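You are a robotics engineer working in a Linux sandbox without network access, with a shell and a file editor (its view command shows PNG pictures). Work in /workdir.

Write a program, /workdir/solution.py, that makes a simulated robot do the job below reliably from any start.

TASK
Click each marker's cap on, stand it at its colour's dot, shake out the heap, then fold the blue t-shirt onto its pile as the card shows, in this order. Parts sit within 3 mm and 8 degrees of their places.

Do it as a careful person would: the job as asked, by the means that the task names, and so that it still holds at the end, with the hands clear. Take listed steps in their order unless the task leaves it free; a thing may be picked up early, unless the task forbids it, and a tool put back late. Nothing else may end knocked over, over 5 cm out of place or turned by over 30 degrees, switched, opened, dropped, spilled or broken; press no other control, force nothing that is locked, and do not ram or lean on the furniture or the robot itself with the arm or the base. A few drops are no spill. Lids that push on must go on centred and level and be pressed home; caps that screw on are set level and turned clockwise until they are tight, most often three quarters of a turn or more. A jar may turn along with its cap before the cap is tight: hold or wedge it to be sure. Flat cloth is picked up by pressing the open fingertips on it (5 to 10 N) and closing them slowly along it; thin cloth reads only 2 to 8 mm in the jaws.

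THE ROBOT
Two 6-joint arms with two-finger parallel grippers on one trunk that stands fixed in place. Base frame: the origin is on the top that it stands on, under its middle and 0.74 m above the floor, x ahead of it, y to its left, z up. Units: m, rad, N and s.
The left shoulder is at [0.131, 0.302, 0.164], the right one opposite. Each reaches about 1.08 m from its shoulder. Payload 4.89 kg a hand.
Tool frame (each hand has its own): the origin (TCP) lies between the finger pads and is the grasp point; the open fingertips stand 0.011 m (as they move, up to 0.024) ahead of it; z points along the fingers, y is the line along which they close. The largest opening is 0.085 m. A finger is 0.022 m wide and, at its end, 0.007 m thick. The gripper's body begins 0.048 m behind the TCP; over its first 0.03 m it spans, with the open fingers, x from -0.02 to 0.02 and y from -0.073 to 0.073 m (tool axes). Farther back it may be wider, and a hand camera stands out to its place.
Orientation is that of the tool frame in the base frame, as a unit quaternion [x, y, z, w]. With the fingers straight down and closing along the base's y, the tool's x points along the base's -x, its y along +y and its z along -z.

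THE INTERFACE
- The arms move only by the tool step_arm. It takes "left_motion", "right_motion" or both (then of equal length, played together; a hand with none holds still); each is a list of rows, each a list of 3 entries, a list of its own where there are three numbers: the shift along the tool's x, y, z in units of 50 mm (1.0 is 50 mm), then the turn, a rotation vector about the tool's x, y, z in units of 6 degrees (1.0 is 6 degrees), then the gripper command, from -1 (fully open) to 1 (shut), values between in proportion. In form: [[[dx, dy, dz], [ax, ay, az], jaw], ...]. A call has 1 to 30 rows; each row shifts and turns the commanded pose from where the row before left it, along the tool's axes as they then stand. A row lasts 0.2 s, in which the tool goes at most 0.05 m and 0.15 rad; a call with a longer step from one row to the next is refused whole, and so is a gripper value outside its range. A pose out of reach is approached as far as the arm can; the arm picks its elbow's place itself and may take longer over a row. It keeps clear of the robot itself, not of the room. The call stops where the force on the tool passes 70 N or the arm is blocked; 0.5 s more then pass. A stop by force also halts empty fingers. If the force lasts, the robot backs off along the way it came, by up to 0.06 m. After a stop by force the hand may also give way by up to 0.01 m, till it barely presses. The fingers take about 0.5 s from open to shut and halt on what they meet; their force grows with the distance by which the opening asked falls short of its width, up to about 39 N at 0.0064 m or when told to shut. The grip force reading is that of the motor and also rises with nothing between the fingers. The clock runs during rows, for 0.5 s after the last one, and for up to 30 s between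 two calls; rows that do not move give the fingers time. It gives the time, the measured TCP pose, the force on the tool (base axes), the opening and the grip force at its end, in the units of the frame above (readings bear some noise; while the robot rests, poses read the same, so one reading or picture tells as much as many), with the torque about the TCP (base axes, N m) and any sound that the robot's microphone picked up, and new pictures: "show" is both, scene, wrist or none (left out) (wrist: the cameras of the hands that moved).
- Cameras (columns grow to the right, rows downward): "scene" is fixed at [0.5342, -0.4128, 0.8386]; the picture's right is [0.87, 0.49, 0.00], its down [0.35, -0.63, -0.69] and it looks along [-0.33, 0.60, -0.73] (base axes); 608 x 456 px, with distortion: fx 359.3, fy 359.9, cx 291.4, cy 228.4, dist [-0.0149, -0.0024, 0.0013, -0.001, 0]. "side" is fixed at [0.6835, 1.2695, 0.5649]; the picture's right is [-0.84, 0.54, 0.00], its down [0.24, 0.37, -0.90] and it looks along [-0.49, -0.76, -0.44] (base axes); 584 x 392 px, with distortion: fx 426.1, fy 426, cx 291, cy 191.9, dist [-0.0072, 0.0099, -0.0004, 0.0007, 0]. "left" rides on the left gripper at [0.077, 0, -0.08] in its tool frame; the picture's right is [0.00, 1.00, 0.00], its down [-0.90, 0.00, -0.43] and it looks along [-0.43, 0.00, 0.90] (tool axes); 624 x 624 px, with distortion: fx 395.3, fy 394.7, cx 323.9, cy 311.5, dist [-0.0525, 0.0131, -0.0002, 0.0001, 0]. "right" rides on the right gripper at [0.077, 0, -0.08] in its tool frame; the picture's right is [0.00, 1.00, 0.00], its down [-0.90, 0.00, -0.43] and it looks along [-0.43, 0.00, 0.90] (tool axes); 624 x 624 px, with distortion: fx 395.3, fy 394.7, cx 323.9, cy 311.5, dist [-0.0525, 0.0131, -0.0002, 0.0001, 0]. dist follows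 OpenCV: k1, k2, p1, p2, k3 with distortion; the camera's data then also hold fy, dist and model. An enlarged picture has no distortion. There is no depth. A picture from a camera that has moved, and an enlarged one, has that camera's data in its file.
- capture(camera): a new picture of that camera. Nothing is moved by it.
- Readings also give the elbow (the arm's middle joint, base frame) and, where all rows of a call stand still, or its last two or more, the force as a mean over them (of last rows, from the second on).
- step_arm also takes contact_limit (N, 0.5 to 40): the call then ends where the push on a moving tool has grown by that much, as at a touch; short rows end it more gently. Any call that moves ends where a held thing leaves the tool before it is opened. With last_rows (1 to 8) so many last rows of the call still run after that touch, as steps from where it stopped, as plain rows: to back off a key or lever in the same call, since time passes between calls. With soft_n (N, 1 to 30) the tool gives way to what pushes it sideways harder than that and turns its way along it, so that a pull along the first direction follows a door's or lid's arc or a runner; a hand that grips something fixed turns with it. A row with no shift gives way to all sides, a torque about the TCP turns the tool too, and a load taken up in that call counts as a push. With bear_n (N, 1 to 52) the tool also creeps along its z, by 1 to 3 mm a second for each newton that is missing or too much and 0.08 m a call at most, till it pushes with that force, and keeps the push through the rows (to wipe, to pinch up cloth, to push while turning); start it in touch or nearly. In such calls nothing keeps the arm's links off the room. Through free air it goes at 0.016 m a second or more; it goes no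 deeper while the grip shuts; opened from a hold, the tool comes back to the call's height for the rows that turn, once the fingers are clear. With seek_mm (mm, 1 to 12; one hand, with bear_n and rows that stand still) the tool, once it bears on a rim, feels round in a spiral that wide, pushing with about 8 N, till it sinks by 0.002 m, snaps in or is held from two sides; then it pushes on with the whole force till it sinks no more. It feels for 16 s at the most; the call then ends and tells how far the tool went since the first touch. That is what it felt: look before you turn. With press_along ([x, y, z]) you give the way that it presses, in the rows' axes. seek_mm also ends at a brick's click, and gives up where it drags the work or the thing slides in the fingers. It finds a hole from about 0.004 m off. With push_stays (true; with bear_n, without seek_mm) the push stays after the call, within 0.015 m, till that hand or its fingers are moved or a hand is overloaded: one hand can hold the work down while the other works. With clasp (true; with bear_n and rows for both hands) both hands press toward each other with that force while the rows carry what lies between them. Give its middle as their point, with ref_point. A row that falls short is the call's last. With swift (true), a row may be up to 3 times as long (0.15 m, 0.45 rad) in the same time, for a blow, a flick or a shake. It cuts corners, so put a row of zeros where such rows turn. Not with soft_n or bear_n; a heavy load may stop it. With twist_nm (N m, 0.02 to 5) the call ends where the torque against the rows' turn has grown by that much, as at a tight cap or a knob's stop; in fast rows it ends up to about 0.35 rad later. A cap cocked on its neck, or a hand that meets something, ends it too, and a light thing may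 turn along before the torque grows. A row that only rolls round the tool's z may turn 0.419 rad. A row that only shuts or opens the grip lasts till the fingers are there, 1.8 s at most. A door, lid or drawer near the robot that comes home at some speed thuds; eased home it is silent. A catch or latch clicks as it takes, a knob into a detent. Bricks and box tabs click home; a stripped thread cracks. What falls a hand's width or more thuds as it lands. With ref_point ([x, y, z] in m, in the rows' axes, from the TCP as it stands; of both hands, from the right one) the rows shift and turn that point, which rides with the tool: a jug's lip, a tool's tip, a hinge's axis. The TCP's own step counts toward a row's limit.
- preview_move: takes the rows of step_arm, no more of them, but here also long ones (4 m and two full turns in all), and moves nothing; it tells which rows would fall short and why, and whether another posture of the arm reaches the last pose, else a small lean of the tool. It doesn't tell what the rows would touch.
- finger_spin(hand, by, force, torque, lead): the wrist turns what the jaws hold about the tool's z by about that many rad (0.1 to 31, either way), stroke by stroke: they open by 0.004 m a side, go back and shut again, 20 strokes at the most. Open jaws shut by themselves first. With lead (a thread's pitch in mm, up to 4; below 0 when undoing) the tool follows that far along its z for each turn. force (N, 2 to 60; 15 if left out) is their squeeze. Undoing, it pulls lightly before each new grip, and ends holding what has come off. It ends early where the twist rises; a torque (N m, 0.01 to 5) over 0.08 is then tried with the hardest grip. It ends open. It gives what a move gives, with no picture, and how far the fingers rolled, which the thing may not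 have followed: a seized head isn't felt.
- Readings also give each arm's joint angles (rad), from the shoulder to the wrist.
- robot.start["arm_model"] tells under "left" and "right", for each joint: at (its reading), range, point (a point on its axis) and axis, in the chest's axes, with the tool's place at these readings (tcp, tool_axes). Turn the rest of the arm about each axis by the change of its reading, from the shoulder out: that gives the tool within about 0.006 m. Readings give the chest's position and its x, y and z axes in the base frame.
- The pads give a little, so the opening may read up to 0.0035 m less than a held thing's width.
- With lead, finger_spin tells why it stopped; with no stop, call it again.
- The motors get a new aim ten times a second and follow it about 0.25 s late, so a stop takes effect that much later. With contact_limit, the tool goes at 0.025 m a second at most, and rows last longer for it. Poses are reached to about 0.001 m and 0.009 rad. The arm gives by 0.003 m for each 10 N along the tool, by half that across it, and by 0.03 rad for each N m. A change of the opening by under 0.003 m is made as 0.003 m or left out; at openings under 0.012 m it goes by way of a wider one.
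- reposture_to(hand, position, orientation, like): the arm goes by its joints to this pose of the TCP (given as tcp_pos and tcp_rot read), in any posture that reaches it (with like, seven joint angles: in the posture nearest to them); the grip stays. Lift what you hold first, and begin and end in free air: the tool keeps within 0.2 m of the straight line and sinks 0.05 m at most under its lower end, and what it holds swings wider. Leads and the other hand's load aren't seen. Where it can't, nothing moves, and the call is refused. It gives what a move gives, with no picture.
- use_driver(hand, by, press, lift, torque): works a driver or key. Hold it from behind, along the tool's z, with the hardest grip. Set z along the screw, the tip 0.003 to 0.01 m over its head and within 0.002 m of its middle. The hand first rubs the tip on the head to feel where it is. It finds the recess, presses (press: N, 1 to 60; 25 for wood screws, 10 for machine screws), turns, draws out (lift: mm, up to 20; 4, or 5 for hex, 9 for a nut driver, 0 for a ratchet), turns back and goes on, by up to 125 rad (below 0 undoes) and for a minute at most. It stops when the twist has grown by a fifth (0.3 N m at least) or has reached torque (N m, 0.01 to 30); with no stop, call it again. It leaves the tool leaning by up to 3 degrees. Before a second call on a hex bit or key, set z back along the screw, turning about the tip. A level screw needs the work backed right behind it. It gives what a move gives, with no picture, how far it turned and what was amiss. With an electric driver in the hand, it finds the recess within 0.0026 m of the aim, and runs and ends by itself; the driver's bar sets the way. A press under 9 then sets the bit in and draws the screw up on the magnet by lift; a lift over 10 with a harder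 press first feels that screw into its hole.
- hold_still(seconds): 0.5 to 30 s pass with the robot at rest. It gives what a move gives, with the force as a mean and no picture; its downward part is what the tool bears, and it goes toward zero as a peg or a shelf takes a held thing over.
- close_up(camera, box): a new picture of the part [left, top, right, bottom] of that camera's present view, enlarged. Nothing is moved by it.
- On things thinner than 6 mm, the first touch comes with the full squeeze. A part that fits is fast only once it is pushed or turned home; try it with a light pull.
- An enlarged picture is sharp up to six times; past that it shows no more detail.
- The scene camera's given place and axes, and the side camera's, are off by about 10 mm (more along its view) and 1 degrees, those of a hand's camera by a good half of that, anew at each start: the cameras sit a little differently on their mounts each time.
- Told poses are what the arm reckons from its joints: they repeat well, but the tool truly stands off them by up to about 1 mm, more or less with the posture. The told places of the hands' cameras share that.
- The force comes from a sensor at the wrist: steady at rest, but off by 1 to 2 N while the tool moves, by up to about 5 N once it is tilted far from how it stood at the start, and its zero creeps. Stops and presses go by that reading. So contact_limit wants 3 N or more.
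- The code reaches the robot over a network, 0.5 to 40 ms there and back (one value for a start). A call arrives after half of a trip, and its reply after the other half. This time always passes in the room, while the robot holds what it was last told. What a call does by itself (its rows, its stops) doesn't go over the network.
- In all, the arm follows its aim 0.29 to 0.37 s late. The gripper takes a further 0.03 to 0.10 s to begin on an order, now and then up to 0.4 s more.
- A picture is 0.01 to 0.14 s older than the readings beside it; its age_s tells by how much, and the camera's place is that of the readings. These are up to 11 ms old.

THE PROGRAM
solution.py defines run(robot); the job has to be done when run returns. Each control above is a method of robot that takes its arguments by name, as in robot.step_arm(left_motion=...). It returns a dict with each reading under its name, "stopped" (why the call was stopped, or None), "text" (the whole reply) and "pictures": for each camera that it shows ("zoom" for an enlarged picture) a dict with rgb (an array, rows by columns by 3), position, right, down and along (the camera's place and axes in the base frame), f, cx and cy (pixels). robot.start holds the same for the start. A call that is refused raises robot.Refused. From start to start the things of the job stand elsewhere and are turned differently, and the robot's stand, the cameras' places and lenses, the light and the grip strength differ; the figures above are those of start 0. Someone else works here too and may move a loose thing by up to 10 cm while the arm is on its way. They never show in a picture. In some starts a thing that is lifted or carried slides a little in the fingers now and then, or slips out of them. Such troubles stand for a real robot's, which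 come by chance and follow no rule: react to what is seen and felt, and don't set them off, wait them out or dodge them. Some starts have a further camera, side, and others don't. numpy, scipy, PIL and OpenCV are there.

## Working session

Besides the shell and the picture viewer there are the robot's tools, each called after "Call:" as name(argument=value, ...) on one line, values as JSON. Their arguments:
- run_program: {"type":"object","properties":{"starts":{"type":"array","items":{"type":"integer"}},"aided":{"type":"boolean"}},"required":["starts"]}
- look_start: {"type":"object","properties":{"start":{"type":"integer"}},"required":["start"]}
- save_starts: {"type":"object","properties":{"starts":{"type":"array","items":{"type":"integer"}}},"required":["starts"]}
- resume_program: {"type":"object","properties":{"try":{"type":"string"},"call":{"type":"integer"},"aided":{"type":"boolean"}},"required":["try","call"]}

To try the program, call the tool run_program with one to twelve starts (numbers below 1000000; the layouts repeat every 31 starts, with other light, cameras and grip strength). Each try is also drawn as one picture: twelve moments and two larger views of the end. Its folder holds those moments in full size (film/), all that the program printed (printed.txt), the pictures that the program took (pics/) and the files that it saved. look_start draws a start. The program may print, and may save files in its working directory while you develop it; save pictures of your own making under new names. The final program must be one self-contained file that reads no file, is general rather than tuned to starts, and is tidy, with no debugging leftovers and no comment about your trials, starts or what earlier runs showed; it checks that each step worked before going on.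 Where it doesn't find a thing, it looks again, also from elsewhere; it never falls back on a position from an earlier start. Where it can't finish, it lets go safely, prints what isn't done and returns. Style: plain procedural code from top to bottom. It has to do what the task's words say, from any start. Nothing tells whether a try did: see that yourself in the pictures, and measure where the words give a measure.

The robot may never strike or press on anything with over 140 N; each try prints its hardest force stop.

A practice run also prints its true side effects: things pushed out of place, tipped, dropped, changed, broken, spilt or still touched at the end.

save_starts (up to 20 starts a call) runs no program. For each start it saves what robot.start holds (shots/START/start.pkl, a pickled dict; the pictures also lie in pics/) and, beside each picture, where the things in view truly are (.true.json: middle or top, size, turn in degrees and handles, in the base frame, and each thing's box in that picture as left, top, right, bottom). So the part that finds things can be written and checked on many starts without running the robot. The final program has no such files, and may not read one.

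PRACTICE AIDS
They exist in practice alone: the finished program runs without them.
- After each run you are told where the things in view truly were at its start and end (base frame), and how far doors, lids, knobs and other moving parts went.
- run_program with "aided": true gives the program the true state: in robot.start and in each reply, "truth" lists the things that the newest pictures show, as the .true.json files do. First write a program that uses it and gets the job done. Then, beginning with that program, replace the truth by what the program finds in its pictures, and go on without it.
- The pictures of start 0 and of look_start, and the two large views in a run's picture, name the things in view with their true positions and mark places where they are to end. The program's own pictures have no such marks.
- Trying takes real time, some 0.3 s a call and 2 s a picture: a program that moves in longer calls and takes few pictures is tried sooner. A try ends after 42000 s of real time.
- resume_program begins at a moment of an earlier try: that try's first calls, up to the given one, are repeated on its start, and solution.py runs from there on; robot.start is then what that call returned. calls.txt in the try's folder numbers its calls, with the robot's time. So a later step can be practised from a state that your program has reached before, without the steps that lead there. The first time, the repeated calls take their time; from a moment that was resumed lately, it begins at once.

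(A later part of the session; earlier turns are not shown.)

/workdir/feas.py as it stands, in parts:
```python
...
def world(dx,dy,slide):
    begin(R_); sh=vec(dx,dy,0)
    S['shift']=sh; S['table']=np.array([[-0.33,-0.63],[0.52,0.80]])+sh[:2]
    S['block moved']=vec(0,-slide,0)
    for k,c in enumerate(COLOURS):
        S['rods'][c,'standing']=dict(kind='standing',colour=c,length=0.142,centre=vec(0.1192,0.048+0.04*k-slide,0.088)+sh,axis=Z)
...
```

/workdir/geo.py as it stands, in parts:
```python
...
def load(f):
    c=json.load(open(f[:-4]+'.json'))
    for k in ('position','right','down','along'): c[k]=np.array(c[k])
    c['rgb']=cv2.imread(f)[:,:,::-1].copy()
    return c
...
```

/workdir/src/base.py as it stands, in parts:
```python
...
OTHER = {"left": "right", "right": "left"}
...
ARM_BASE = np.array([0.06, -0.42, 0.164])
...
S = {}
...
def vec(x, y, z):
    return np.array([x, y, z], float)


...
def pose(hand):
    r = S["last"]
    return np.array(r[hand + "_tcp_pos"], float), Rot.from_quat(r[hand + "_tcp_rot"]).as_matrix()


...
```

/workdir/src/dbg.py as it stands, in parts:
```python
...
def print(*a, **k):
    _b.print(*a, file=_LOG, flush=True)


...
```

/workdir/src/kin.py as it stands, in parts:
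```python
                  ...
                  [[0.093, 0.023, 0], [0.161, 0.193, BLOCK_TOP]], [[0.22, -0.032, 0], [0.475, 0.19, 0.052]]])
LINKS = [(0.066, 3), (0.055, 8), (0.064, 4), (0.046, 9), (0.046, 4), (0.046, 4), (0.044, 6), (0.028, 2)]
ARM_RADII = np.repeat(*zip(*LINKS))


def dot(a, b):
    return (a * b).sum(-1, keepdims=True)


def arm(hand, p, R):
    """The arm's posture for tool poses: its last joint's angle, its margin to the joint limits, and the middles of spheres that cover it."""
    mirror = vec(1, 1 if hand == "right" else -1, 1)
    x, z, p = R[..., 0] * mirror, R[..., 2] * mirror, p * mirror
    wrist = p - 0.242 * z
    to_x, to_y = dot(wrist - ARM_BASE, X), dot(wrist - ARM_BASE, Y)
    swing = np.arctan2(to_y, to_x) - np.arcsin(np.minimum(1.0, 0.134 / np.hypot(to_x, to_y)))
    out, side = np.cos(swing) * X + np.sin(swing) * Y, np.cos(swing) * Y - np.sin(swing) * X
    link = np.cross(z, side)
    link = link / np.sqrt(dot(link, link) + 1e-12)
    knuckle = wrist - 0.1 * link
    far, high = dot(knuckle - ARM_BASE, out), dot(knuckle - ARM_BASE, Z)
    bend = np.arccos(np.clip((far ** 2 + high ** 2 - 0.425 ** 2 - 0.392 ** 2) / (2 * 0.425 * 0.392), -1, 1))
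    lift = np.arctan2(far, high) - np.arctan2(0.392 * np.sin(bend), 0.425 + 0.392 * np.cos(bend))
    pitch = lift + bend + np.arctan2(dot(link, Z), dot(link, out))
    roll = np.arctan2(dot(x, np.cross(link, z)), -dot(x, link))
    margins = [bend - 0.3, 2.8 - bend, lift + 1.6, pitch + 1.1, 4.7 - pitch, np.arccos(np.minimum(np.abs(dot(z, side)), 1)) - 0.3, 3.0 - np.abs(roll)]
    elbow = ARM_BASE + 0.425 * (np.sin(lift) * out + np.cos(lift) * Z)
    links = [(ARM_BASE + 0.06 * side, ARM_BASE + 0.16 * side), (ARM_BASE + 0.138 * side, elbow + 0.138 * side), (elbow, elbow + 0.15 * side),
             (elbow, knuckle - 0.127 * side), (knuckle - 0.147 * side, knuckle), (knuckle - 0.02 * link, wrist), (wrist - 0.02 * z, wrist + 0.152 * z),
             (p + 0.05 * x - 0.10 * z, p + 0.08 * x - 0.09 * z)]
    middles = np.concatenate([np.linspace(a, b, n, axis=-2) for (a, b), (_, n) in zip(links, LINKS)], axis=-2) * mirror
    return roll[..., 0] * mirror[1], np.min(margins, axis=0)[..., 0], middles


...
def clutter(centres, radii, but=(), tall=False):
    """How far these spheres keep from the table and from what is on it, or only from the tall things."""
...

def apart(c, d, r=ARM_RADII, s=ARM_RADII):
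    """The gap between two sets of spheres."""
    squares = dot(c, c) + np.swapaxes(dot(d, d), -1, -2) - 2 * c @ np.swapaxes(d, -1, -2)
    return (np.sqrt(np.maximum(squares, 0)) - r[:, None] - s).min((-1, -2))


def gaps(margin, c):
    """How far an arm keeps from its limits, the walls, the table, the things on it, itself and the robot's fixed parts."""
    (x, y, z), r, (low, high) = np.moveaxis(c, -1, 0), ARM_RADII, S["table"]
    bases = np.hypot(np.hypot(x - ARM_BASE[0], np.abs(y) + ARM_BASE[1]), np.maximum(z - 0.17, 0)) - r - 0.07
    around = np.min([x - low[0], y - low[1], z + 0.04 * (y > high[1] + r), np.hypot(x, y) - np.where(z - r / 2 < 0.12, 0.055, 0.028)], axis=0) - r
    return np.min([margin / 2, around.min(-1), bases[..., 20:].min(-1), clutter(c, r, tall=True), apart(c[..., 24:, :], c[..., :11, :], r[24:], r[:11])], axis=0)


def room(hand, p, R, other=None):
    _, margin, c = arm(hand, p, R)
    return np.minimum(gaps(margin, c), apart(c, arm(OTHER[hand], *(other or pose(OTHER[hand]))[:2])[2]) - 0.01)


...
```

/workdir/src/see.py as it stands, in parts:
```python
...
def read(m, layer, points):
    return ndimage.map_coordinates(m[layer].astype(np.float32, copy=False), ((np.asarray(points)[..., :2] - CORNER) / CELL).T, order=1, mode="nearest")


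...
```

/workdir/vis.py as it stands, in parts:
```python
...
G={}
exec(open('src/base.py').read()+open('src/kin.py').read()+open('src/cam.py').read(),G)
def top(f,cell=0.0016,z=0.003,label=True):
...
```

```bash
cd /workdir && cat src/cloth.py src/see.py
```

```text
LEANS = np.array([(heading, tilt) for heading in range(0, 360, 20) for tilt in (-30, -15, 0, 15, 30, 45, 58)], float)


def fingers_at(point, R, width=0.0):
    """The tool's place at which the lowest edge of the fingertips is at the point."""
    return np.array(point, float) - R[..., 2] * tip_ahead(width) + R[..., 0] * 0.011 * np.clip(R[..., 2:, 0] / 0.25, -1, 1)


def tip_of(hand):
    p, R = pose(hand)
    return p - fingers_at(np.zeros(3), R, opening(hand))


def lean_of(hand):
    R = pose(hand)[1]
    return np.array([math.atan2(-R[0, 1], R[1, 1]) / DEG + 180, math.asin(R[2, 0]) / DEG])


def options(hand, point, leans):
    """The poses with these leans that bring the fingertips to the point and leave the arm room."""
    R = Rot.from_euler("ZY", leans * [1, -1], degrees=True).as_matrix() @ tool()
    p = fingers_at(point, R)
    roll, margin, spheres = arm(hand, p, R)
    table = {"p": p, "R": R, "roll": roll, "spheres": spheres, "free": gaps(margin, spheres), "lean": leans}
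    return {key: column[table["free"] > 0.003] for key, column in table.items()}


def plan(given, turn=0.0, closing=None, spacing=0.09):
    """Tool poses that take each hand's fingertips along its track of points while the hands turn by so many degrees, with room for both arms.
    The hands go on from where they are, or, given the way in which the fingers should close, begin at their first points."""
    tracks = {h: [tip_of(h)] * (closing is None) + list(t) for h, t in given.items()}
    lengths = np.max([np.linalg.norm(np.diff(t, axis=0), axis=1) for t in tracks.values()], axis=0)
    marks = np.r_[0, np.cumsum(np.maximum(np.ceil(lengths / spacing), 1))].astype(int)
    turns = np.interp(np.arange(marks[-1] + 1), marks, np.broadcast_to(turn, marks.shape) if np.ndim(turn) else np.linspace(0, turn, len(marks)))
    stages, total = [], None
    for k, turned in enumerate(turns):
        stage, cost = {}, {}
        for hand in HANDS:
            if hand not in tracks or (k == 0 and closing is None):
                p, R = pose(hand)
                roll, _, spheres = arm(hand, p[None], R[None])
                stage[hand] = {"p": p[None], "R": R[None], "roll": roll, "spheres": spheres, "free": np.ones(1), "lean": lean_of(hand)[None]}
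            else:
                point = np.array([np.interp(k, marks, column) for column in np.transpose(tracks[hand])])
                first = lean_of(hand)[0] if closing is None else math.atan2(closing[1], closing[0]) / DEG + 90
                stage[hand] = options(hand, point, LEANS + [first + turned, 0])
            if not len(stage[hand]["p"]):
                raise Stuck("an arm can't reach the shirt")
            cost[hand] = (np.maximum(0.025 - stage[hand]["free"], 0) / 0.008) ** 2 + 0.3 * (stage[hand]["lean"][:, 1] / 30) ** 2
            if k == marks[1] and closing is not None:
                cost[hand] = cost[hand] + 2 * (stage[hand]["lean"][:, 1] / 30) ** 2 + 2 * np.cross(stage[hand]["R"][:, :, 1], closing)[:, 2] ** 2
        gap = np.array([apart(spheres, stage["right"]["spheres"]) for spheres in stage["left"]["spheres"]]) - 0.01
        here = cost["left"][:, None] + cost["right"] + (np.maximum(0.025 - gap, 0) / 0.008) ** 2 + 1e6 * (gap < 0.003) * (k > 0 or closing is not None)
        if k:
            for hand in HANDS:
                change = stage[hand]["lean"] - stages[-1][hand]["lean"][:, None] - [(turned - turns[k - 1]) * (hand in tracks), 0]
                change = np.abs((change + 180) % 360 - 180) / [20, 15]
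                jump = (change.max(-1) > 1.6) | (np.abs(stage[hand]["roll"] - stages[-1][hand]["roll"][:, None]) > 2)
                ways = total[:, None, :] + (change ** 2 @ [2.0, 0.5] + 1e6 * jump)[:, :, None]
                stage[hand]["from"], total = ways.argmin(0).T, ways.min(0).T
        total = here + (total if k else 0)
        stages.append(stage)
    if total.min() >= 1e6 and spacing > 0.04:
        return plan(given, turn, closing, 0.03)
    if total.min() >= 1e6:
        raise Stuck("the arms have no room for a move with the shirt")
    i, j = np.unravel_index(total.argmin(), total.shape)
    poses = []
    for stage in stages[::-1]:
        poses.insert(0, {h: (stage[h]["p"][n], stage[h]["R"][n]) for h, n in zip(HANDS, (i, j)) if h in tracks})
        if "from" in stage["left"]:
            j = stage["right"]["from"][i, j]
            i = stage["left"]["from"][j, i]
    S["plan cost"] = total.min()
    return [poses[a:b] for a, b in zip(np.r_[0, marks[:-1] + 1], marks + 1)][closing is None:]


def follow(legs, step=0.048, **kw):
    """Plays planned legs with the shirt in hand."""
    hands = list(legs[0][0])
    reply = go(*sum(legs, []), step=step, **kw)
    if any(opening(h) < 0.0008 for h in hands):
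        raise Stuck("the shirt slipped out of the fingers")
    return reply


def let_go(leg):
    """Opens the fingers and lifts the hands along the planned leg."""
    go({h: (pose(h)[0] + 0.006 * Z, pose(h)[1], 0.035) for h in leg[0]} | {"rows": 2}, *leg)


def pinch(tracks, turn=0.0, closing=0 * X, width=0.04):
    """Pinches the cloth at the first point of each hand's track. Gives the legs that are planned from there on."""
    hover, down, *legs = plan({h: [t[0] + 0.07 * Z] + t for h, t in tracks.items()}, turn and [0] + turn, closing)
    axes = {h: R for h, (_, R) in down[-1].items()}

    def above(height, *jaw):
        return {h: (fingers_at(tracks[h][0] + height * Z, R, jaw[0] if jaw else width), R, *jaw) for h, R in axes.items()}

    approach({h: (p, R, width) for h, (p, R) in hover[0].items()})
    go(above(0.012) | {"step": 0.035}, above(-0.001) | {"step": 0.007})
    say("pressed")
    go(above(-0.001, 0.0))
    say("pinch " + " ".join(f"{h} {tip_of(h)} {lean_of(h).round()}" for h in axes) + f" cost {S['plan cost']:.0f}")
    if any(opening(h) < 0.0008 for h in axes):
        raise Stuck("the fingers didn't get hold of the shirt")
    return legs


def shake(hands, size, n):
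    now = {h: pose(h) for h in hands}
    follow([[{h: (p - Z * down, R) for h, (p, R) in now.items()} for down in [size, 0] * n + [0, 0]]], step=0.14, swift=True)


def lookout(hand, target, distance, headings, other=None, tilts=(8, 18, 28, 40, 55, 70)):
    """The steepest pose with room from which the hand's camera sees the target."""
    for tilt, heading in itertools.product(tilts, headings):
        p, R = aim(target, tool(heading, tilt), distance)
        if room(hand, p, R, other) > 0.015:
            return p, R, OPEN
    raise Stuck("there is no room to look at the shirt")


CELL = 0.002
CORNER, CELLS = np.array([-0.3, -0.35]), (500, 800)
HALF_SHIRT = np.array([(0, 0), (0, 0.17), (0.28, 0.175), (0.268, 0.21), (0.359, 0.274), (0.438, 0.152), (0.473, 0.074), (0.486, 0.06), (0.476, 0)])


def hidden_in(v, pile):
    """Where in the picture the robot, or the pile, hides what lies on the table."""
    hidden = np.zeros(v["rgb"].shape[:2], np.uint8)
    for hand, side in zip(HANDS, (-1, 1)):
        foot = np.array([at(ARM_BASE * side, z) * [side, 1, 1] for z in (0.03, 0.1, 0.17)])
        for centres, radii in [(arm(hand, *pose(hand))[2], ARM_RADII), hand_balls(*pose(hand), opening(hand)), (foot, np.full(3, 0.072))]:
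            for pixel, depth, radius in zip(project(v, centres), (centres - v["place"]) @ v["axes"][:, 2], radii):
                if depth > 1.5 * radius and np.abs(pixel).max() < 2000:
                    cv2.circle(hidden, pixel.astype(int).tolist(), int(6 + 1.12 * v["lens"][0, 0] * radius / depth), 1, -1)
    corners = np.array(list(itertools.product(*(boxes()[4] + [[-0.012], [0.012]]).T)))
    if pile and ((corners - v["place"]) @ v["axes"][:, 2]).min() > 0.02:
        cv2.fillConvexPoly(hidden, cv2.convexHull(project(v, corners).astype(np.int32)), 1)
    return hidden


def glance(hand, pile=True):
    v = snap(hand)
    return dict(v, hidden=hidden_in(v, pile))


def is_blue(rgb):
    a, b = chroma(cv2.GaussianBlur(rgb, (0, 0), 0.8))
    return (b > 0.10) & (b - a > 0.28) & (a < 0.02) & (rgb.max(-1) > 20)


def cloth_map(views, z):
    """The shirt as seen from above at the level z: which cells are seen, and how far each lies outside the shirt's outline."""
    grid = np.dstack([*(CORNER[:, None, None] + CELL * np.indices(CELLS)), np.full(CELLS, z)])
    rgb, seen = np.zeros((*CELLS, 3), np.uint8), np.zeros(CELLS, bool)
    for v in views:
        new = warp(v, grid, 255 - 255 * v["hidden"]) == 255
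        rgb[new & ~seen], seen = warp(v, grid)[new & ~seen], seen | new
    distance, nearest = ndimage.distance_transform_edt(~seen, return_indices=True)
    blue = is_blue(rgb[tuple(nearest)]) & (distance < 0.03 / CELL)
    labels, count = ndimage.label(ndimage.binary_opening(ndimage.binary_fill_holes(ndimage.binary_closing(blue, iterations=2))))
    areas = ndimage.sum(seen, labels, range(1, count + 1)) * CELL ** 2
    if not count or areas.max() < 0.004:
        return None
    body = labels == 1 + areas.argmax()
    outside = np.where(body, 0.5 - ndimage.distance_transform_edt(body), ndimage.distance_transform_edt(~body) - 0.5) * CELL
    return {"rgb": rgb, "seen": seen, "body": body & seen, "outside": outside, "points": CORNER + CELL * np.argwhere(body & seen)}


def read(m, layer, points):
    return ndimage.map_coordinates(m[layer].astype(np.float32, copy=False), ((np.asarray(points)[..., :2] - CORNER) / CELL).T, order=1, mode="nearest")


def on_shirt(lie, u, w, z=0.0):
    """The point that lies u up from the middle of the hem and w to its right, for a shirt that lies at (x, y, angle)."""
    return at(lie, z) + np.multiply.outer(u, flat(lie[2])) + np.multiply.outer(w, flat(lie[2] - math.pi / 2))


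def in_shirt(lie, points):
    offset = np.asarray(points)[..., :2] - lie[:2]
    return offset @ flat(lie[2])[:2], offset @ flat(lie[2] - math.pi / 2)[:2]


def outline(sides):
    """Points (u, w) along these sides of the flat shirt, a centimetre apart, and the way out from each."""
    legs = [(np.linspace(a, b, math.ceil(np.linalg.norm(b - a) / 0.01), endpoint=False), unit((b - a)[::-1] * [-1, 1])) for a, b in zip(HALF_SHIRT, HALF_SHIRT[1:])]
    edge, out = np.vstack([points for points, _ in legs]), np.vstack([np.tile(way, (len(points), 1)) for points, way in legs])
    return np.vstack([edge * [1, s] for s in sides]), np.vstack([out * [1, s] for s in sides])


def refine(m, lie, edge):
    """The lie near this one at which the edge best follows the shirt's outline, and the misses at those of its points that are seen."""
    seen = read(m, "seen", on_shirt(lie, *edge.T)) > 0.5
    fit = least_squares(lambda x: read(m, "outside", on_shirt(x, *edge[seen].T)), lie, x_scale=[1, 1, 4], diff_step=1e-3, loss="cauchy", f_scale=0.005, max_nfev=30)
    return fit.x, np.where(seen, read(m, "outside", on_shirt(fit.x, *edge.T)), np.nan)


def match(m, edge, out):
    """The lie, anywhere and at any angle, at which the edge best follows the shirt's outline, and its misses."""
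    low, high = ((m["points"].min(0) - 0.05 - CORNER) / CELL).astype(int).clip(0), ((m["points"].max(0) + 0.05 - CORNER) / CELL).astype(int)
    signs = np.where(m["body"], 1.0, -1.0 * m["seen"])[low[0]:high[0]:2, low[1]:high[1]:2].astype(np.float32)
    middle, best = edge.mean(0), (-np.inf,)
    for angle in np.arange(0, 360, 5) * DEG:
        kernel = np.zeros((181, 181), np.float32)
        for offset in (-0.03, -0.016, -0.006, 0.006, 0.016):
            cells = np.round(on_shirt((0, 0, angle), *(edge - middle + offset * out).T)[:, :2] / (2 * CELL)).astype(int) + 90
            np.add.at(kernel, tuple(cells.T), 1 if offset < 0 else -1.5)
        scores = cv2.filter2D(np.pad(signs, 1, constant_values=-1), -1, kernel, borderType=cv2.BORDER_REPLICATE)[1:-1, 1:-1]
        place = CORNER + CELL * (low + 2 * np.array(np.unravel_index(scores.argmax(), scores.shape)))
        best = max(best, (scores.max(), np.r_[on_shirt((*place, angle), *-middle)[:2], angle]), key=lambda b: b[0])
    return refine(m, best[1], edge)


def agreement(misses, within):
    """The share of an edge that lies so near the outline, where unseen points count half."""
    unseen = np.isnan(misses)
    return ((np.abs(misses[~unseen]) < within).sum() + 0.5 * unseen.sum()) / len(misses)


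def side_piece(side):
    edge, out = outline([side])
    part = (np.abs(edge[:, 1]) > 0.1) & (edge[:, 0] > 0.02)
    return edge[part], out[part]


def print_area(m):
    """How much of the yellow and red print shows on the shirt, in square metres."""
    a, b = chroma(m["rgb"])
    inner = m["body"] & (m["outside"] < -0.008)
    return float(((b - a)[inner] < np.median((b - a)[m["body"]]) - 0.7).sum() * CELL ** 2)
```

```bash
cd /workdir && cat src/fold.py src/z2.py
```

```text
ASIDE = (vec(-0.04, 0.78, 0.34), tool(250, 0), OPEN)
HALF_WIDTH = 0.1


def inspect(tag, z=0.003):
    """The shirt on the table, seen by both hands' cameras."""
    approach({"left": lookout("left", vec(0.31, 0.53, 0) + S["shift"], 0.62, (270, 300, 240, 330), rest()), "right": (*rest(), OPEN)})
    views = [glance("left")]
    approach({"left": ASIDE, "right": lookout("right", vec(0.31, 0.38, 0) + S["shift"], 0.48, (100, 120, 80, 140), ASIDE)})
    views.append(glance("right"))
    keep(tag, views)
    return cloth_map(views, z)


def nearest_hold(m, point, depth=0.009):
    """The spot nearest to the point that lies well on the shirt and on the table."""
    spots = m["points"][(read(m, "outside", m["points"]) < -depth) & np.all(m["points"] < S["table"][1] - 0.014, axis=1)]
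    return at(spots[np.linalg.norm(spots - point[:2], axis=1).argmin()], 0)


def end_of(m, away_from):
    """A spot just inside that end of the shirt which lies farthest from a point."""
    end = m["points"][np.linalg.norm(m["points"] - away_from[:2], axis=1).argmax()]
    return m["points"][np.linalg.norm(m["points"] - end, axis=1) < 0.025].mean(0)


def hanging_length():
    """How far the shirt hangs down from the left hand."""
    top = tip_of("left")
    approach({"right": lookout("right", at(top, 0.3), 0.5, (90, 75, 105), None, (80, 70, 60))})
    v = glance("right")
    keep("hang", [v])
    heights, across = np.arange(top[2] - 0.15, 0.03, -0.004), unit(np.cross(top - v["place"], Z))
    grid = at(top, 0) + heights[:, None, None] * Z + np.arange(-0.16, 0.16, 0.004)[:, None] * across
    labels, count = ndimage.label(ndimage.binary_opening(is_blue(warp(v, grid)) & (warp(v, grid, v["hidden"]) == 0), iterations=2))
    if not count:
        raise Stuck("the shirt doesn't hang from the hand")
    return top[2] - heights[(labels == 1 + np.bincount(labels.ravel())[1:].argmax()).any(1)].min()


def over_the_edge(span, z):
    edge, far = S["table"][1]
    return {"right": vec(edge + 0.04, far - 0.1 - span, z), "left": vec(edge + 0.02, far - 0.1, z)}


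def shake_out(spot):
    """Shakes the shirt from this spot, takes its lowest corner with the other hand, shakes it between both and draws it onto the table."""
    (edge, far), dy = S["table"][1], S["shift"][1]
    tail, way = vec(edge - 0.13, max(0.31 + dy, 0.31), 0), flat(110 * DEG)
    follow(pinch({"left": [spot, at(spot, 0.3), at((spot + tail) / 2 + 0.08 * X, 0.6), at(tail + 0.07 * way, 0.66)]}))
    shake(["left"], 0.10, 3)
    length = hanging_length()
    print("hang length", length)
    follow(plan({"left": [at(tail, length + 0.02), at(tail + 0.10 * way, length - 0.06), at(tail + 0.40 * way, max(0.05, length - 0.33))]}))
    approach({"right": lookout("right", tail + 0.08 * way, 0.35, (90, 110, 70))})
    views = [glance("right")]
    keep("tail", views)
    m = cloth_map(views, 0.005)
    spot = nearest_hold(m, end_of(m, tip_of("left")), 0.004)
    slack = over_the_edge(length - 0.06, 0.35)
    pinch({"right": [spot, at(spot, 0.22), slack["right"]]})
    follow(plan({"right": [at(spot, 0.22), slack["right"]], "left": [tip_of("left") + 0.1 * Z, slack["left"]]}))
    follow(plan({"right": [slack["right"] - 0.07 * Y], "left": [slack["left"] + 0.07 * Y]}), step=0.005, contact_limit=3)
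    span = np.linalg.norm(tip_of("left") - tip_of("right")) - 0.012
    print("span", span)
    follow(plan({h: [p] for h, p in over_the_edge(span, 0.35).items()}))
    shake(HANDS, 0.09, 2)
    end = vec(edge - 0.18, max(0.29, 0.27 + dy), 0)
    rights = [vec(edge + 0.04, far - 0.56, 0.14), at(end + 0.10 * X, 0.07), at(end, 0.012), at(end, 0.08)]
    *legs, lift = plan({"right": rights, "left": [r + span * flat(angle * DEG) for r, angle in zip(rights, (93, 113, 133, 133))]})
    follow(legs)
    let_go(lift)


def best_lie():
    """Where the spread shirt fits best between the board, the left arm's foot and the table's edges."""
    edge = outline([1, -1])[0]

    def space(lie):
        points = on_shirt(lie, *edge.T)
        (x, y), near = S["table"][1] - points[:, :2].max(0), points[:, 1].min() - boxes()[0, 1, 1]
        return min(np.hypot(points[:, 0] - ARM_BASE[0], points[:, 1] + ARM_BASE[1]).min() - 0.075, (x + 0.04) / 3, (y + 0.02) / 1.5, near - 0.005)

    return max((vec(S["table"][1, 0] - 0.008 - 0.17 * math.sin(angle * DEG), y + S["shift"][1], angle * DEG)
                for angle in range(92, 108, 2) for y in np.arange(0.25, 0.35, 0.01)), key=space)


def side_holds(m, lie, side):
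    return {"right": nearest_hold(m, on_shirt(lie, 0.012, 0.158 * side)), "left": nearest_hold(m, on_shirt(lie, 0.355, 0.259 * side))}


def spread(m, lie, side):
    """Lifts the shirt by the hem corner and the sleeve of this side, shakes it and draws it flat over the table's front edge."""
    spots, goal = side_holds(m, lie, side), best_lie()
    ends = {h: on_shirt(goal, in_shirt(lie, spots[h])[0], -abs(in_shirt(lie, spots[h])[1])) for h in HANDS}
    high = over_the_edge(np.linalg.norm(spots["left"] - spots["right"]), 0.38)
    follow(pinch({h: [spots[h], at(spots[h], 0.2), high[h]] for h in HANDS}, width=V["width"]))
    shake(HANDS, 0.09, 2)
    out = flat(goal[2] - math.pi / 2)
    *legs, lift = plan({h: [at(high[h], 0.16), at(ends[h] + 0.35 * out, 0.11), at(ends[h] + 0.08 * out, 0.05), at(ends[h], 0.008), at(ends[h], 0.08)] for h in HANDS})
    follow(legs)
    let_go(lift)


def fold_side(m, lie, side):
    """Folds this side of the shirt, with its sleeve, onto the back."""
    tracks = {}
    for hand, spot in side_holds(m, lie, side).items():
        u, w = in_shirt(lie, spot)
        flap = abs(w) - HALF_WIDTH
        arc = [on_shirt(lie, u, side * (HALF_WIDTH + flap * across), 0.004 + flap * up * V["arc"]) for across, up in [(0.5, 0.75), (-0.4, 0.8)]]
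        end = on_shirt(lie, u, side * (HALF_WIDTH - flap), 0.012)
        tracks[hand] = [spot, *arc, end, at(end, 0.08)]
    *legs, lift = pinch(tracks, closing=flat(lie[2] - math.pi / 2), width=V["width"])
    follow(legs, step=0.035)
    let_go(lift)


def fold_hem(m, lie):
    """Draws the strip toward the board by its hem corners and lays the hem on the collar. Gives the shirt's new lie."""
    drag = 0.235 + (lie[1] - boxes()[0, 1, 1] - 0.06) / math.sin(lie[2])
    moved = np.r_[on_shirt(lie, -drag, 0)[:2], lie[2]]
    for side in (1, -1):
        tracks = {}
        for hand, w in zip(HANDS, (-0.085 * side, 0.085 * side)):
            spot = nearest_hold(m, on_shirt(lie, 0.012, w))
            w = in_shirt(lie, spot)[1]
            tracks[hand] = [spot, on_shirt(lie, -0.02, w, 0.12)] + [on_shirt(moved, u, w, z) for u, z in [(0.156, 0.24), (0.31, 0.17), (0.42, 0.07), (0.455, 0.02), (0.455, 0.09)]]
        try:
            plan({h: [t[0] + 0.07 * Z] + t for h, t in tracks.items()}, 0, flat(lie[2]))
        except Stuck:
            continue
        break
    *legs, lift = pinch(tracks, closing=flat(lie[2]), width=V["width"])
    follow(legs[:2], step=0.035)
    keep("dragged", [glance("right")])
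    follow(legs[2:], step=0.035)
    let_go(lift)
    return moved


def onto_pile(m, lie):
    """Takes the folded shirt by its fold and draws it, face up, onto the pile."""
    u, w = in_shirt(lie, m["points"])
    middle, tracks = np.mean(np.percentile(w, [2, 98])), {}
    centre, back, top = vec(0.35, 0.081, 0.05) + S["shift"], X, 0.05
    for hand, side in zip(HANDS, (-1, 1)):
        across = middle + side * V["apart"]
        spot = on_shirt(lie, np.percentile(u[np.abs(w - across) < 0.01], 0.5) + V["inside"], across)
        line = centre + side * V["apart"] * np.cross(back, Z)
        tracks[hand] = [spot, at(spot + 0.06 * flat(lie[2]), 0.12), at(spot + 0.1 * flat(lie[2]), 0.33)]
        tracks[hand] += [line + along * back + up * Z for along, up in V["path"] + [(0.03, 0.085), (0.09, 0.035), (0.117, 0.014), (0.117, 0.09)]]
    *legs, lift = pinch(tracks, [0] * 3 + [-lie[2] / DEG] * (len(V["path"]) + 4), 3 * flat(lie[2]))
    follow(legs[:3], step=0.035)
    S["robot"].capture(camera="scene")
    follow(legs[3:], step=0.025)
    let_go(lift)


A = dict(width=0.035, arc=1.0, apart=0.075, inside=0.004, path=[(-0.15, 0.28), (-0.15, 0.22), (-0.08, 0.17)])
B = dict(width=0.028, arc=0.75, apart=0.085, inside=0.012, path=[(-0.12, 0.28), (-0.12, 0.245), (-0.07, 0.19)])
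ORDER = {32: A, 31: B, 35: A, 39: B, 33: A, 34: B, 44: A, 45: B}


def run(robot):
    global V
    begin(robot)
    V = ORDER.get(START, A)
    try:
        quick_setup()
        sh = S["shift"]
        S["block moved"] = -Y * max(0, sh[1] - 0.01 - sh[0] / 3)
        for rod in S["rods"].values():
            rod["centre"] = rod["centre"] + S["block moved"]
        approach({"left": (*aim(vec(0.02, 0.95, -0.04) + sh, tool(200, 5), 0.36), OPEN), "right": (*rest(), OPEN)})
        views = [glance("left")]
        keep("heap", views)
        m = cloth_map(views, -0.03)
        shake_out(at(end_of(m, m["points"].mean(0)), -0.04))
        m = inspect("diag")
        (lie, miss), side = max([(match(m, *side_piece(s)), s) for s in (1, -1)], key=lambda r: agreement(r[0][1], 0.008))
        print("diag", lie, side, agreement(miss, 0.008), print_area(m), "goal", best_lie())
        if agreement(miss, 0.008) < 0.8:
            return
        spread(m, lie, side)
        m = inspect("flat")
        edge, out = outline([1, -1])
        lie, miss = match(m, edge, out)
        print("flat", lie, agreement(miss, 0.012), print_area(m))
        fold_side(m, lie, -1)
        m = inspect("one")
        lie, miss = refine(m, lie, edge[edge[:, 1] > -0.07])
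        print("one", lie, agreement(miss, 0.012))
        fold_side(m, lie, 1)
        m = inspect("strip", 0.005)
        lie, miss = refine(m, lie, np.clip(edge, [-1, -HALF_WIDTH], [1, HALF_WIDTH]))
        print("strip", lie, agreement(miss, 0.012))
        lie = fold_hem(m, lie)
        m = inspect("half", 0.01)
        print("half", lie, cv2.minAreaRect((m["points"] * 1000).astype(np.float32)))
        onto_pile(m, lie)
        approach({"left": ASIDE, "right": lookout("right", vec(0.35, 0.081, 0.06) + sh, 0.36, (180, 160, 200), ASIDE)})
        keep("pile", [glance("right", False)])
        approach({"right": lookout("right", vec(0.35, 0.081, 0.06) + sh, 0.36, (140, 120, 160), ASIDE, (55,))})
        keep("pileside", [glance("right", False)])
    except Exception as e:
        import traceback
        print("CRASH", traceback.format_exc()[-700:])
        say("end")
```

View /workdir/start0/pics/000_scene.png

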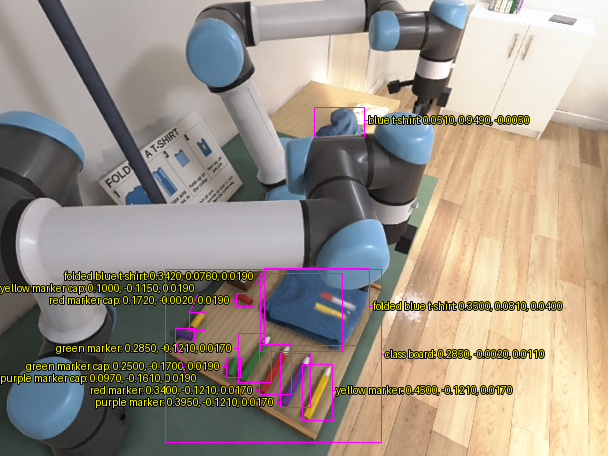

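```bash
cd /workdir && cat cal2.py && cat src/c1.py && cat dry2.py && cat fake.py
```

```text
from feas import *
import re, collections
world(0,0,0)
D=sum([pickle.load(open(f'runs/016_start{s}/cal.pkl','rb')) for s in (31,32)],[])
def frames(hand,p,R):
    mirror = vec(1, 1 if hand == "right" else -1, 1)
    x,y,z,p=R[:,0]*mirror,R[:,1]*mirror,R[:,2]*mirror,p*mirror
    wrist=p-0.242*z; to=wrist-ARM_BASE
    swing=math.atan2(to[1],to[0])-math.asin(min(1,0.134/math.hypot(to[0],to[1])))
    out,side=flat(swing),flat(swing+math.pi/2); link=unit(np.cross(z,side)); kn=wrist-0.1*link
    far,high=(kn-ARM_BASE)@out,kn[2]-ARM_BASE[2]
    bend=math.acos(np.clip((far**2+high**2-.425**2-.392**2)/(2*.425*.392),-1,1))
    lift=math.atan2(far,high)-math.atan2(.392*math.sin(bend),.425+.392*math.cos(bend))
    up=math.sin(lift)*out+math.cos(lift)*Z; fo=math.sin(lift+bend)*out+math.cos(lift+bend)*Z
    F=np.array([[ARM_BASE,up,side,0*X],[ARM_BASE+.425*up,fo,side,0*X],[kn,link,side,0*X],[wrist,link,z,0*X],[p,x,y,z],[ARM_BASE,Z,side,0*X]])*mirror
    return F,swing,math.hypot(to[0],to[1])
# frame, a(3), b(3), r, n
CAP=[(0,(0,.06,0),(0,.16,0),.066,3),(0,(0,.138,0),(.425,.138,0),.055,9),(0,(.425,.06,0),(.425,.16,0),.064,3),(1,(0,0,0),(0,.06,0),.064,2),(1,(0,.007,0),(.392,.007,0),.046,9),
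     (1,(.392,-.02,0),(.392,.04,0),.046,2),(2,(-.02,0,0),(.04,0,0),.046,2),(3,(0,-.02,0),(0,.152,0),.044,6),(4,(.05,0,-.1),(.08,0,-.09),.028,2),(4,(0,-.045,-.05),(0,.045,-.05),.025,3),(4,(0,-.035,0),(0,.035,0),.015,3),(5,(-.12,0,0),(0.02,0,0),.07,3)]
NAME='housing upper elbowU elbowF fore knuckleF knuckle hand cam body tips foot'.split()
x0=np.array([np.r_[a,b,r] for _,a,b,r,_ in CAP]); fi=np.repeat([c[0] for c in CAP],[c[4] for c in CAP]); ci=np.repeat(np.arange(len(CAP)),[c[4] for c in CAP]); tt=np.concatenate([np.linspace(0,1,c[4]) for c in CAP])
def spheres(F,x):
    loc=x[ci,:3]*(1-tt[:,None])+x[ci,3:6]*tt[:,None]
    G_=F[:,fi]; return G_[:,:,0]+np.einsum('sk,nskj->nsj',loc,G_[:,:,1:]),x[ci,6]
A=[];B=[];lab=[];lim=[]
for d in D:
    m=re.search(r'\(row (\d+): ([^;)]*)',d['text']); k=int(m.group(1))-1 if m else len(d['poses'])
    why='none' if not m else 'other' if 'other arm' in m.group(2) else 'body' if 'body' in m.group(2) else 'limit'
    h=d['hand']; o=frames(OTHER[h],*d['other'])[0]
    if why=='limit': lim.append((m.group(2)[:8],*np.round(frames(h,*d['poses'][k])[1:],2).tolist()))
    if why in('other','body'): A.append(frames(h,*d['poses'][k])[0]);B.append(o);lab.append(1 if why=='other' else 2)
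    if k>0: A.append(frames(h,*d['poses'][k-1])[0]);B.append(o);lab.append(0)
A,B,lab=map(np.array,(A,B,lab))
print(sorted(set(lim)))
own=np.isin(ci,[6,7,8,9,10]); inner=np.isin(ci,[0,1,11])
def G2(x,e):
    c,r=spheres(A,x); d,_=spheres(B,x)
    other=apart(c,d,r,r)
    body=apart(c[:,own],c[:,inner],r[own],r[inner])-e[0]
    mast=(np.hypot(c[...,0],c[...,1])-r-e[1]).min(1)
    return other,np.minimum(body,mast)
def res(v):
    x=v[:-2].reshape(-1,7); o,b=G2(x,v[-2:])
    r=np.where(lab==0,np.minimum(np.minimum(o,b),0),2*np.maximum(np.where(lab==1,o,b),0))
    return np.r_[r,0.12*(v[:-2]-x0.ravel())]
if __name__=='__main__':
    f=least_squares(res,np.r_[x0.ravel(),0,0.028],diff_step=None,max_nfev=30,loss='soft_l1',f_scale=0.004)
    x=f.x[:-2].reshape(-1,7)
    for n,r in zip(NAME,x): print(n,r)
    print(f.x[-2:])
    o,b=G2(x,f.x[-2:])
    print('bad other',np.percentile(o[lab==1],[5,50,90,99,100]),'bad body',np.percentile(b[lab==2],[5,50,90,99,100]),'ok',np.percentile(np.minimum(o,b)[lab==0],[0,1,10,50]))


def run(robot):
    import re, pickle
    begin(robot)
    rng = np.random.default_rng(START)
    S["table"] = np.array([[-0.28, -0.53], [0.52, 0.7]])
    names = np.repeat(np.arange(8), [k for _, k in LINKS])
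    data, counts = [], {}

    def random_poses(hand, n, zmin):
        p = rng.uniform([-0.1, -0.3, zmin], [0.58, 0.82, 0.5], (n, 3)) * [1, 1 if hand == "left" or rng.random() < 0.7 else -1, 1]
        return p, np.array([tool(h, t) for h, t in rng.uniform([0, -30], [360, 60], (n, 2))])

    def nearest(hand, p, R):
        _, margin, c = arm(hand, p, R)
        d = arm(OTHER[hand], *pose(OTHER[hand]))[2]
        D = np.linalg.norm(c[:, :, None] - d, axis=-1) - ARM_RADII[:, None] - ARM_RADII
        E = np.linalg.norm(c[:, 24:, None] - c[:, None, :11], axis=-1) - ARM_RADII[24:, None] - ARM_RADII[:11]
        mast = np.hypot(c[..., 0], c[..., 1]) - ARM_RADII - np.where(c[..., 2] < 0.14, 0.055, 0.028)
        return D, E, mast, margin

    for round_ in range(22):
        for hand in HANDS:
            p, R = random_poses(hand, 200, 0.14)
            for k in np.flatnonzero(room(hand, p, R) > 0.05)[:8]:
                path = route(hand, pose(hand), [(p[k], R[k])])
                if leeway(hand, path, pose(OTHER[hand])).min() > 0.04:
                    play({hand: path})
                    break
        for trial in range(26):
            hand = HANDS[trial % 2]
            P, Q = random_poses(hand, 14, 0.03)
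            best = None
            for goal in zip(P, Q):
                path = sweep(hand, pose(hand), goal, 90)
                D, E, mast, margin = nearest(hand, *stacked(path))
                g = np.stack([D.min((1, 2)), E.min((1, 2)), mast.min(1), np.where(margin < -0.1, -1, 1)], 1)
                hit = np.flatnonzero(g.min(1) < -0.02)
                if not len(hit):
                    continue
                k, kind = hit[0], g[hit[0]].argmin()
                key = (kind, *(names[i + 24 * (kind == 1) * (n == 0)] for n, i in enumerate(np.unravel_index([D, E, mast, D][kind][k].argmin(), [D, E, mast, D][kind][k].shape)))) if kind < 3 else (3,)
                first = max(1, np.flatnonzero(np.r_[g[:k + 1, :3].min(1), -1] < 0.07)[0] if kind < 3 else k - 25)
                if first < k and (best is None or counts.get(key, 0) < best[0]):
                    best = (counts.get(key, 0), key, path, first, k)
            if best is None:
                continue
            _, key, path, first, k = best
            counts[key] = counts.get(key, 0) + 1
            idx = np.unique(np.r_[np.linspace(0, first, 6).astype(int)[1:], np.linspace(first, k, 25).astype(int)])
            rows, (p, R) = [], pose(hand)
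            for i in idx:
                q, Qq = path[i]
                rows.append([(R.T @ (q - p) / 0.05).tolist(), (Rot.from_matrix(R.T @ Qq).as_rotvec() / (6 * DEG)).tolist(), -1.0 if START % 2 else 1.0])
                p, R = q, Qq
            try:
                r = robot.preview_move(**{hand + "_motion": rows})
            except robot.Refused as e:
                continue
            data.append(dict(hand=hand, poses=[path[i] for i in idx], other=pose(OTHER[hand]), text=r["text"], width=(opening(hand), opening(OTHER[hand]))))
        if START % 2 == 0:
            grip("left", 0.0); grip("right", 0.0)
        pickle.dump(data, open("cal.pkl", "wb"))
"""kinematic dry run of the cloth steps with drawn maps"""
import sys, os, numpy as np, traceback, cv2
from fake import Fake
np.set_printoptions(precision=3,suppress=True,linewidth=200)
for n in sys.argv[1:]:
    os.environ['START']=n
    G={}
    exec(open('solution.py').read(),G)
    f=Fake(int(n)%31,G); f.thick=0.003
    tags=[]
    G['keep']=lambda tag,views: tags.append(tag)
    G['say']=lambda t='': print('!!',t) if t.startswith('pinch') else None
    G['print']=lambda *a: print('!!',*a)
    def cloth_map(views,z,G=G,tags=tags):
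        S=G['S']; sh=S['shift']; tag=tags[-1]; H=G['HALF_SHIRT']; full=np.vstack([H,(H*[1,-1])[::-1]]); lie=G['best_lie']()
        if tag=='heap': poly=np.array([(-.03,.87),(.12,.92),(.13,1.0),(0,1.0)])+sh[:2]
        elif tag=='tail': poly=np.array([(.47,.05),(.4,.3),(.25,.3),(.38,.04)])+[sh[0],max(.31,.31+sh[1])]
        else:
            if tag=='diag': lie=np.array([.17+sh[0],max(.29,.27+sh[1])+.03,1.36]); full=np.vstack([H[1:],(H*[1,-1])[:4:-1]])
            if tag=='one': full=np.clip(full,[-1,-.1],[1,1])
            if tag=='strip': full=np.clip(full,[-1,-.1],[1,.1])
            if tag=='half':
                full=np.clip(full,[.235,-.1],[1,.1]); lie=np.r_[G['on_shirt'](lie,-0.235-(lie[1]-sh[1]-0.273)/np.sin(lie[2]),0)[:2],lie[2]]
            poly=G['on_shirt'](lie,*full.T)[:,:2]
        body=np.zeros(G['CELLS'],np.uint8); cv2.fillPoly(body,[((poly-G['CORNER'])/0.002)[:,::-1].round().astype(np.int32)],1); body=body>0
        nd=G['ndimage']
        return dict(rgb=np.zeros((*body.shape,3),np.uint8),seen=np.ones_like(body),body=body,points=G['CORNER']+0.002*np.argwhere(body),outside=np.where(body,.5-nd.distance_transform_edt(body),nd.distance_transform_edt(~body)-.5)*.002)
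    G['cloth_map']=cloth_map
    def hl(G=G):
        G['approach']({"right": G['lookout']("right", G['at'](G['tip_of']('left'), 0.3), 0.5, (90, 75, 105), None, (80, 70, 60))}); return 0.38
    G['hanging_length']=hl
    print('!! start',n)
    G['run'](f)
    print('!! time',f.r['time'])
import pickle, json, glob, numpy as np, math
from scipy.spatial.transform import Rotation as Rot
class Fake:
    """kinematic dry run"""
    class Refused(Exception): pass
    def __init__(s,n=0,G=None):
        s.start=pickle.load(open(f'shots/{n}/start.pkl','rb')); s.G=G
        T={}
        for f in glob.glob(f'shots/{n}/pics/*.true.json'):
            for t in json.load(open(f))['things']: T[t['name']+str(t['centre'])]=t
        s.start['truth']=list(T.values())
        s.r=dict(s.start); s.n=0; s.hook=None; s.thick=0.0188
    def step_arm(s,left_motion=None,right_motion=None,swift=False,**kw):
        r=dict(s.r); s.n+=1; G=s.G
        M={h:m for h,m in (('left',left_motion),('right',right_motion)) if m}
        n=len(list(M.values())[0]); assert n<=30 and all(len(m)==n for m in M.values())
        P={h:np.array(r[h+'_tcp_pos'],float) for h in ('left','right')}; R={h:Rot.from_quat(r[h+'_tcp_rot']).as_matrix() for h in P}
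        worst={}
        for k in range(n):
            for h in M:
                d,a,j=M[h][k]; m=3 if swift else 1
                assert np.linalg.norm(d)<=1.0001*m,(d,)
                assert np.linalg.norm(a)*math.radians(6)<=0.1501*m or (abs(a[0])+abs(a[1])<1e-6 and abs(a[2])*math.radians(6)<0.419),(a,)
                old=G['arm'](h,P[h],R[h])[0]
                P[h]=P[h]+R[h]@np.array(d)*0.05; R[h]=R[h]@Rot.from_rotvec(np.array(a)*math.radians(6)).as_matrix()
                if abs(G['arm'](h,P[h],R[h])[0]-old)>1: print('!! roll wrap',s.n,h,k)
                r[h+'_gripper_width']=max(s.thick,(1-j)/2*0.085)
            for h in M:
                o=G['OTHER'][h]
                for key,v in dict(gaps=G['gaps'](*G['arm'](h,P[h],R[h])[1:]),other=G['apart'](G['arm'](h,P[h],R[h])[2],G['arm'](o,P[o],R[o])[2])-0.01).items():
                    if v<worst.get((h,key),(0.004,))[0]: worst[(h,key)]=(round(float(v),3),k)
        for h in M:
            r[h+'_tcp_pos']=P[h].round(4).tolist(); r[h+'_tcp_rot']=Rot.from_matrix(R[h]).as_quat().tolist()
        if worst: print(f'!! call {s.n} ({n} rows) close',worst,{h:P[h].round(2).tolist() for h in M})
        r['time']=round(r['time']+0.2*n+0.5,1); r['stopped']=None; r['text']='click'; s.r=r
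        return r
    def hold_still(s,seconds):
        s.r=dict(s.r); s.r['time']+=seconds; return s.r
    def capture(s,camera):
        camera=camera
        return dict(pictures={camera:s.start["pictures"]["left"]},truth=s.start['truth'],stopped=None)
    def close_up(s,camera,box):
        return dict(pictures={'zoom':s.start['pictures'][camera]},stopped=None)
```

```bash
cd /workdir && cp src/kin.py src/kin_v2.py && python - <<'E'
s=open('src/kin.py').read()
s=s.replace('''LINKS = [(0.066, 3), (0.055, 8), (0.064, 4), (0.046, 9), (0.046, 4), (0.046, 4), (0.044, 6), (0.028, 2)]
ARM_RADII = np.repeat(*zip(*LINKS))
''','''# For each part of an arm, from the shoulder to the fingers: its count of spheres, their radius, and the radius that the robot itself keeps clear.
LINKS = np.array([(3, 0.074, 0.093), (8, 0.06, 0.072), (2, 0.064, 0.089), (10, 0.048, 0.05), (4, 0.046, 0.053), (2, 0.046, 0.053), (6, 0.044, 0.043),
                  (2, 0.028, 0.022), (2, 0.018, 0.018), (1, 0.012, 0.03)])
ARM_RADII, GUARD_RADII = np.repeat(LINKS[:, 1:], LINKS[:, 0].astype(int), axis=0).T
''')
s=s.replace('''    mirror = vec(1, 1 if hand == "right" else -1, 1)
    x, z, p = R[..., 0] * mirror, R[..., 2] * mirror, p * mirror
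''','''    mirror = vec(1, 1 if hand == "right" else -1, 1)
    x, y, z, p = R[..., 0] * mirror, R[..., 1] * mirror, R[..., 2] * mirror, p * mirror
''')
a=s.index("    margins = [bend"); b=s.index("    return roll[..., 0] * mirror")
s=s[:a]+'''    margins = [bend - 0.3, 2.8 - bend, lift + 1.6, pitch + 1.1, 4.7 - pitch, np.arccos(np.minimum(np.abs(dot(z, side)), 1)) - 0.3, 3.0 - np.abs(roll),
               swing + 2.85, np.hypot(to_x, to_y) - 0.15]
    upper = np.sin(lift) * out + np.cos(lift) * Z
    elbow = ARM_BASE + 0.425 * upper
    links = [(ARM_BASE + 0.065 * side, ARM_BASE + 0.143 * side), (ARM_BASE - 0.035 * upper + 0.149 * side, elbow + 0.01 * upper + 0.1 * side),
             (elbow - 0.01 * upper + 0.08 * side, elbow - 0.028 * upper + 0.16 * side), (elbow + 0.005 * side, knuckle - 0.13 * side), (knuckle - 0.135 * side, knuckle - 0.01 * side),
             (knuckle + 0.025 * link, knuckle + 0.068 * link), (wrist - 0.025 * z, wrist + 0.16 * z), (p + 0.04 * x - 0.10 * z, p + 0.08 * x - 0.095 * z),
             (p - 0.055 * y - 0.052 * z, p + 0.055 * y - 0.052 * z), (p, p)]
    middles = np.concatenate([np.linspace(a, b, int(n), axis=-2) for (a, b), n in zip(links, LINKS[:, 0])], axis=-2) * mirror
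'''+s[b:]
s=s.replace("def apart(c, d, r=ARM_RADII, s=ARM_RADII):","def apart(c, d, r=GUARD_RADII, s=GUARD_RADII):")
a=s.index("    (x, y, z), r, (low, high)"); b=s.index("def room(")
s=s[:a]+'''    (x, y, z), r, (low, high) = np.moveaxis(c[..., :-1, :], -1, 0), ARM_RADII[:-1], S["table"]
    bases = np.hypot(np.hypot(x - ARM_BASE[0], np.abs(y) + ARM_BASE[1]), np.maximum(z - 0.18, 0)) - r - 0.072
    around = np.min([x - low[0], y - low[1], z + 0.04 * (y > high[1] + r), np.hypot(x, y) - np.where(z - r / 2 < 0.12, 0.055, 0.028)], axis=0) - r
    itself = apart(c[..., 26:, :], c[..., :11, :], GUARD_RADII[26:], GUARD_RADII[:11])
    return np.min([margin / 2, around.min(-1), bases[..., 20:].min(-1), clutter(c[..., :-1, :], r, tall=True), itself], axis=0)


'''+s[b:]
s=s.replace("apart(c, arm(OTHER[hand], *(other or pose(OTHER[hand]))[:2])[2]) - 0.01)","apart(c, arm(OTHER[hand], *(other or pose(OTHER[hand]))[:2])[2]) - 0.005)")
open('src/kin.py','w').write(s)
E
cat feas.py | head -20
cat > cal3.py <<'E'
from feas import *
import re
world(0,0,0)
S["table"]=np.array([[-2,-2],[2,2.]])
D=sum([pickle.load(open(f'runs/016_start{s}/cal.pkl','rb')) for s in (31,32)],[])
out={}
for d in D:
    m=re.search(r'\(row (\d+): ([^;)]*)',d['text']); k=int(m.group(1))-1 if m else len(d['poses'])
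    why='none' if not m else 'other' if 'other arm' in m.group(2) else 'body' if 'body' in m.group(2) else 'limit'
    h=d['hand']
    if m: out.setdefault(why,[]).append(float(room(h,*d['poses'][k],d['other'])))
    if k>0: out.setdefault('ok',[]).append(float(room(h,*d['poses'][k-1],d['other'])))
for k,v in out.items(): print(k,len(v),np.percentile(v,[1,10,50,90,97,99,100]))
E
./mk.sh base.py kin.py cam.py dbg.py rods.py markers.py cloth.py see.py fold.py z2.py; python cal3.py
```

```text
import sys, pickle, numpy as np, time
G={}
exec(''.join(open('src/'+f).read() for f in ['base.py','kin.py','cam.py','rods.py','markers.py','cloth.py']),G)
globals().update(G)
np.set_printoptions(precision=3,suppress=True,linewidth=200)
class R_: start=pickle.load(open('shots/0/start.pkl','rb'))
def world(dx,dy,slide):
    begin(R_); sh=vec(dx,dy,0)
    S['shift']=sh; S['table']=np.array([[-0.33,-0.63],[0.52,0.80]])+sh[:2]
    S['block moved']=vec(0,-slide,0)
    for k,c in enumerate(COLOURS):
        S['rods'][c,'standing']=dict(kind='standing',colour=c,length=0.142,centre=vec(0.1192,0.048+0.04*k-slide,0.088)+sh,axis=Z)
def ht(R): return f"{(math.atan2(-R[0,1],R[1,1])/DEG+180):.0f}/{math.asin(R[2,0])/DEG:.0f}"
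def test(name,tracks,turn=0,closing=X):
    t=time.time()
    try: P=plan(tracks,turn,closing)
    except Stuck as e: return f'{name}: NO {e}'
    A=sum(P,[])
    free=min(room(h,*q[h],q[OTHER[h]]) for q in A for h in q)
    return f'{name}: {free:.3f} c{S["plan cost"]:.0f} '+' '.join(h[0]+' '+','.join(ht(q[-1][h][1]) for q in P) for h in tracks)+f' ({time.time()-t:.1f}s)'
other 732 [-0.041 -0.029 -0.017 -0.002  0.004  0.01   0.022]
ok 1139 [-0.075 -0.024 -0.012  0.006  0.013  0.024  0.061]
body 158 [-0.046 -0.032 -0.016  0.003  0.008  0.01   0.019]
limit 34 [-0.474 -0.202 -0.047 -0.011 -0.011 -0.01  -0.01 ]
```

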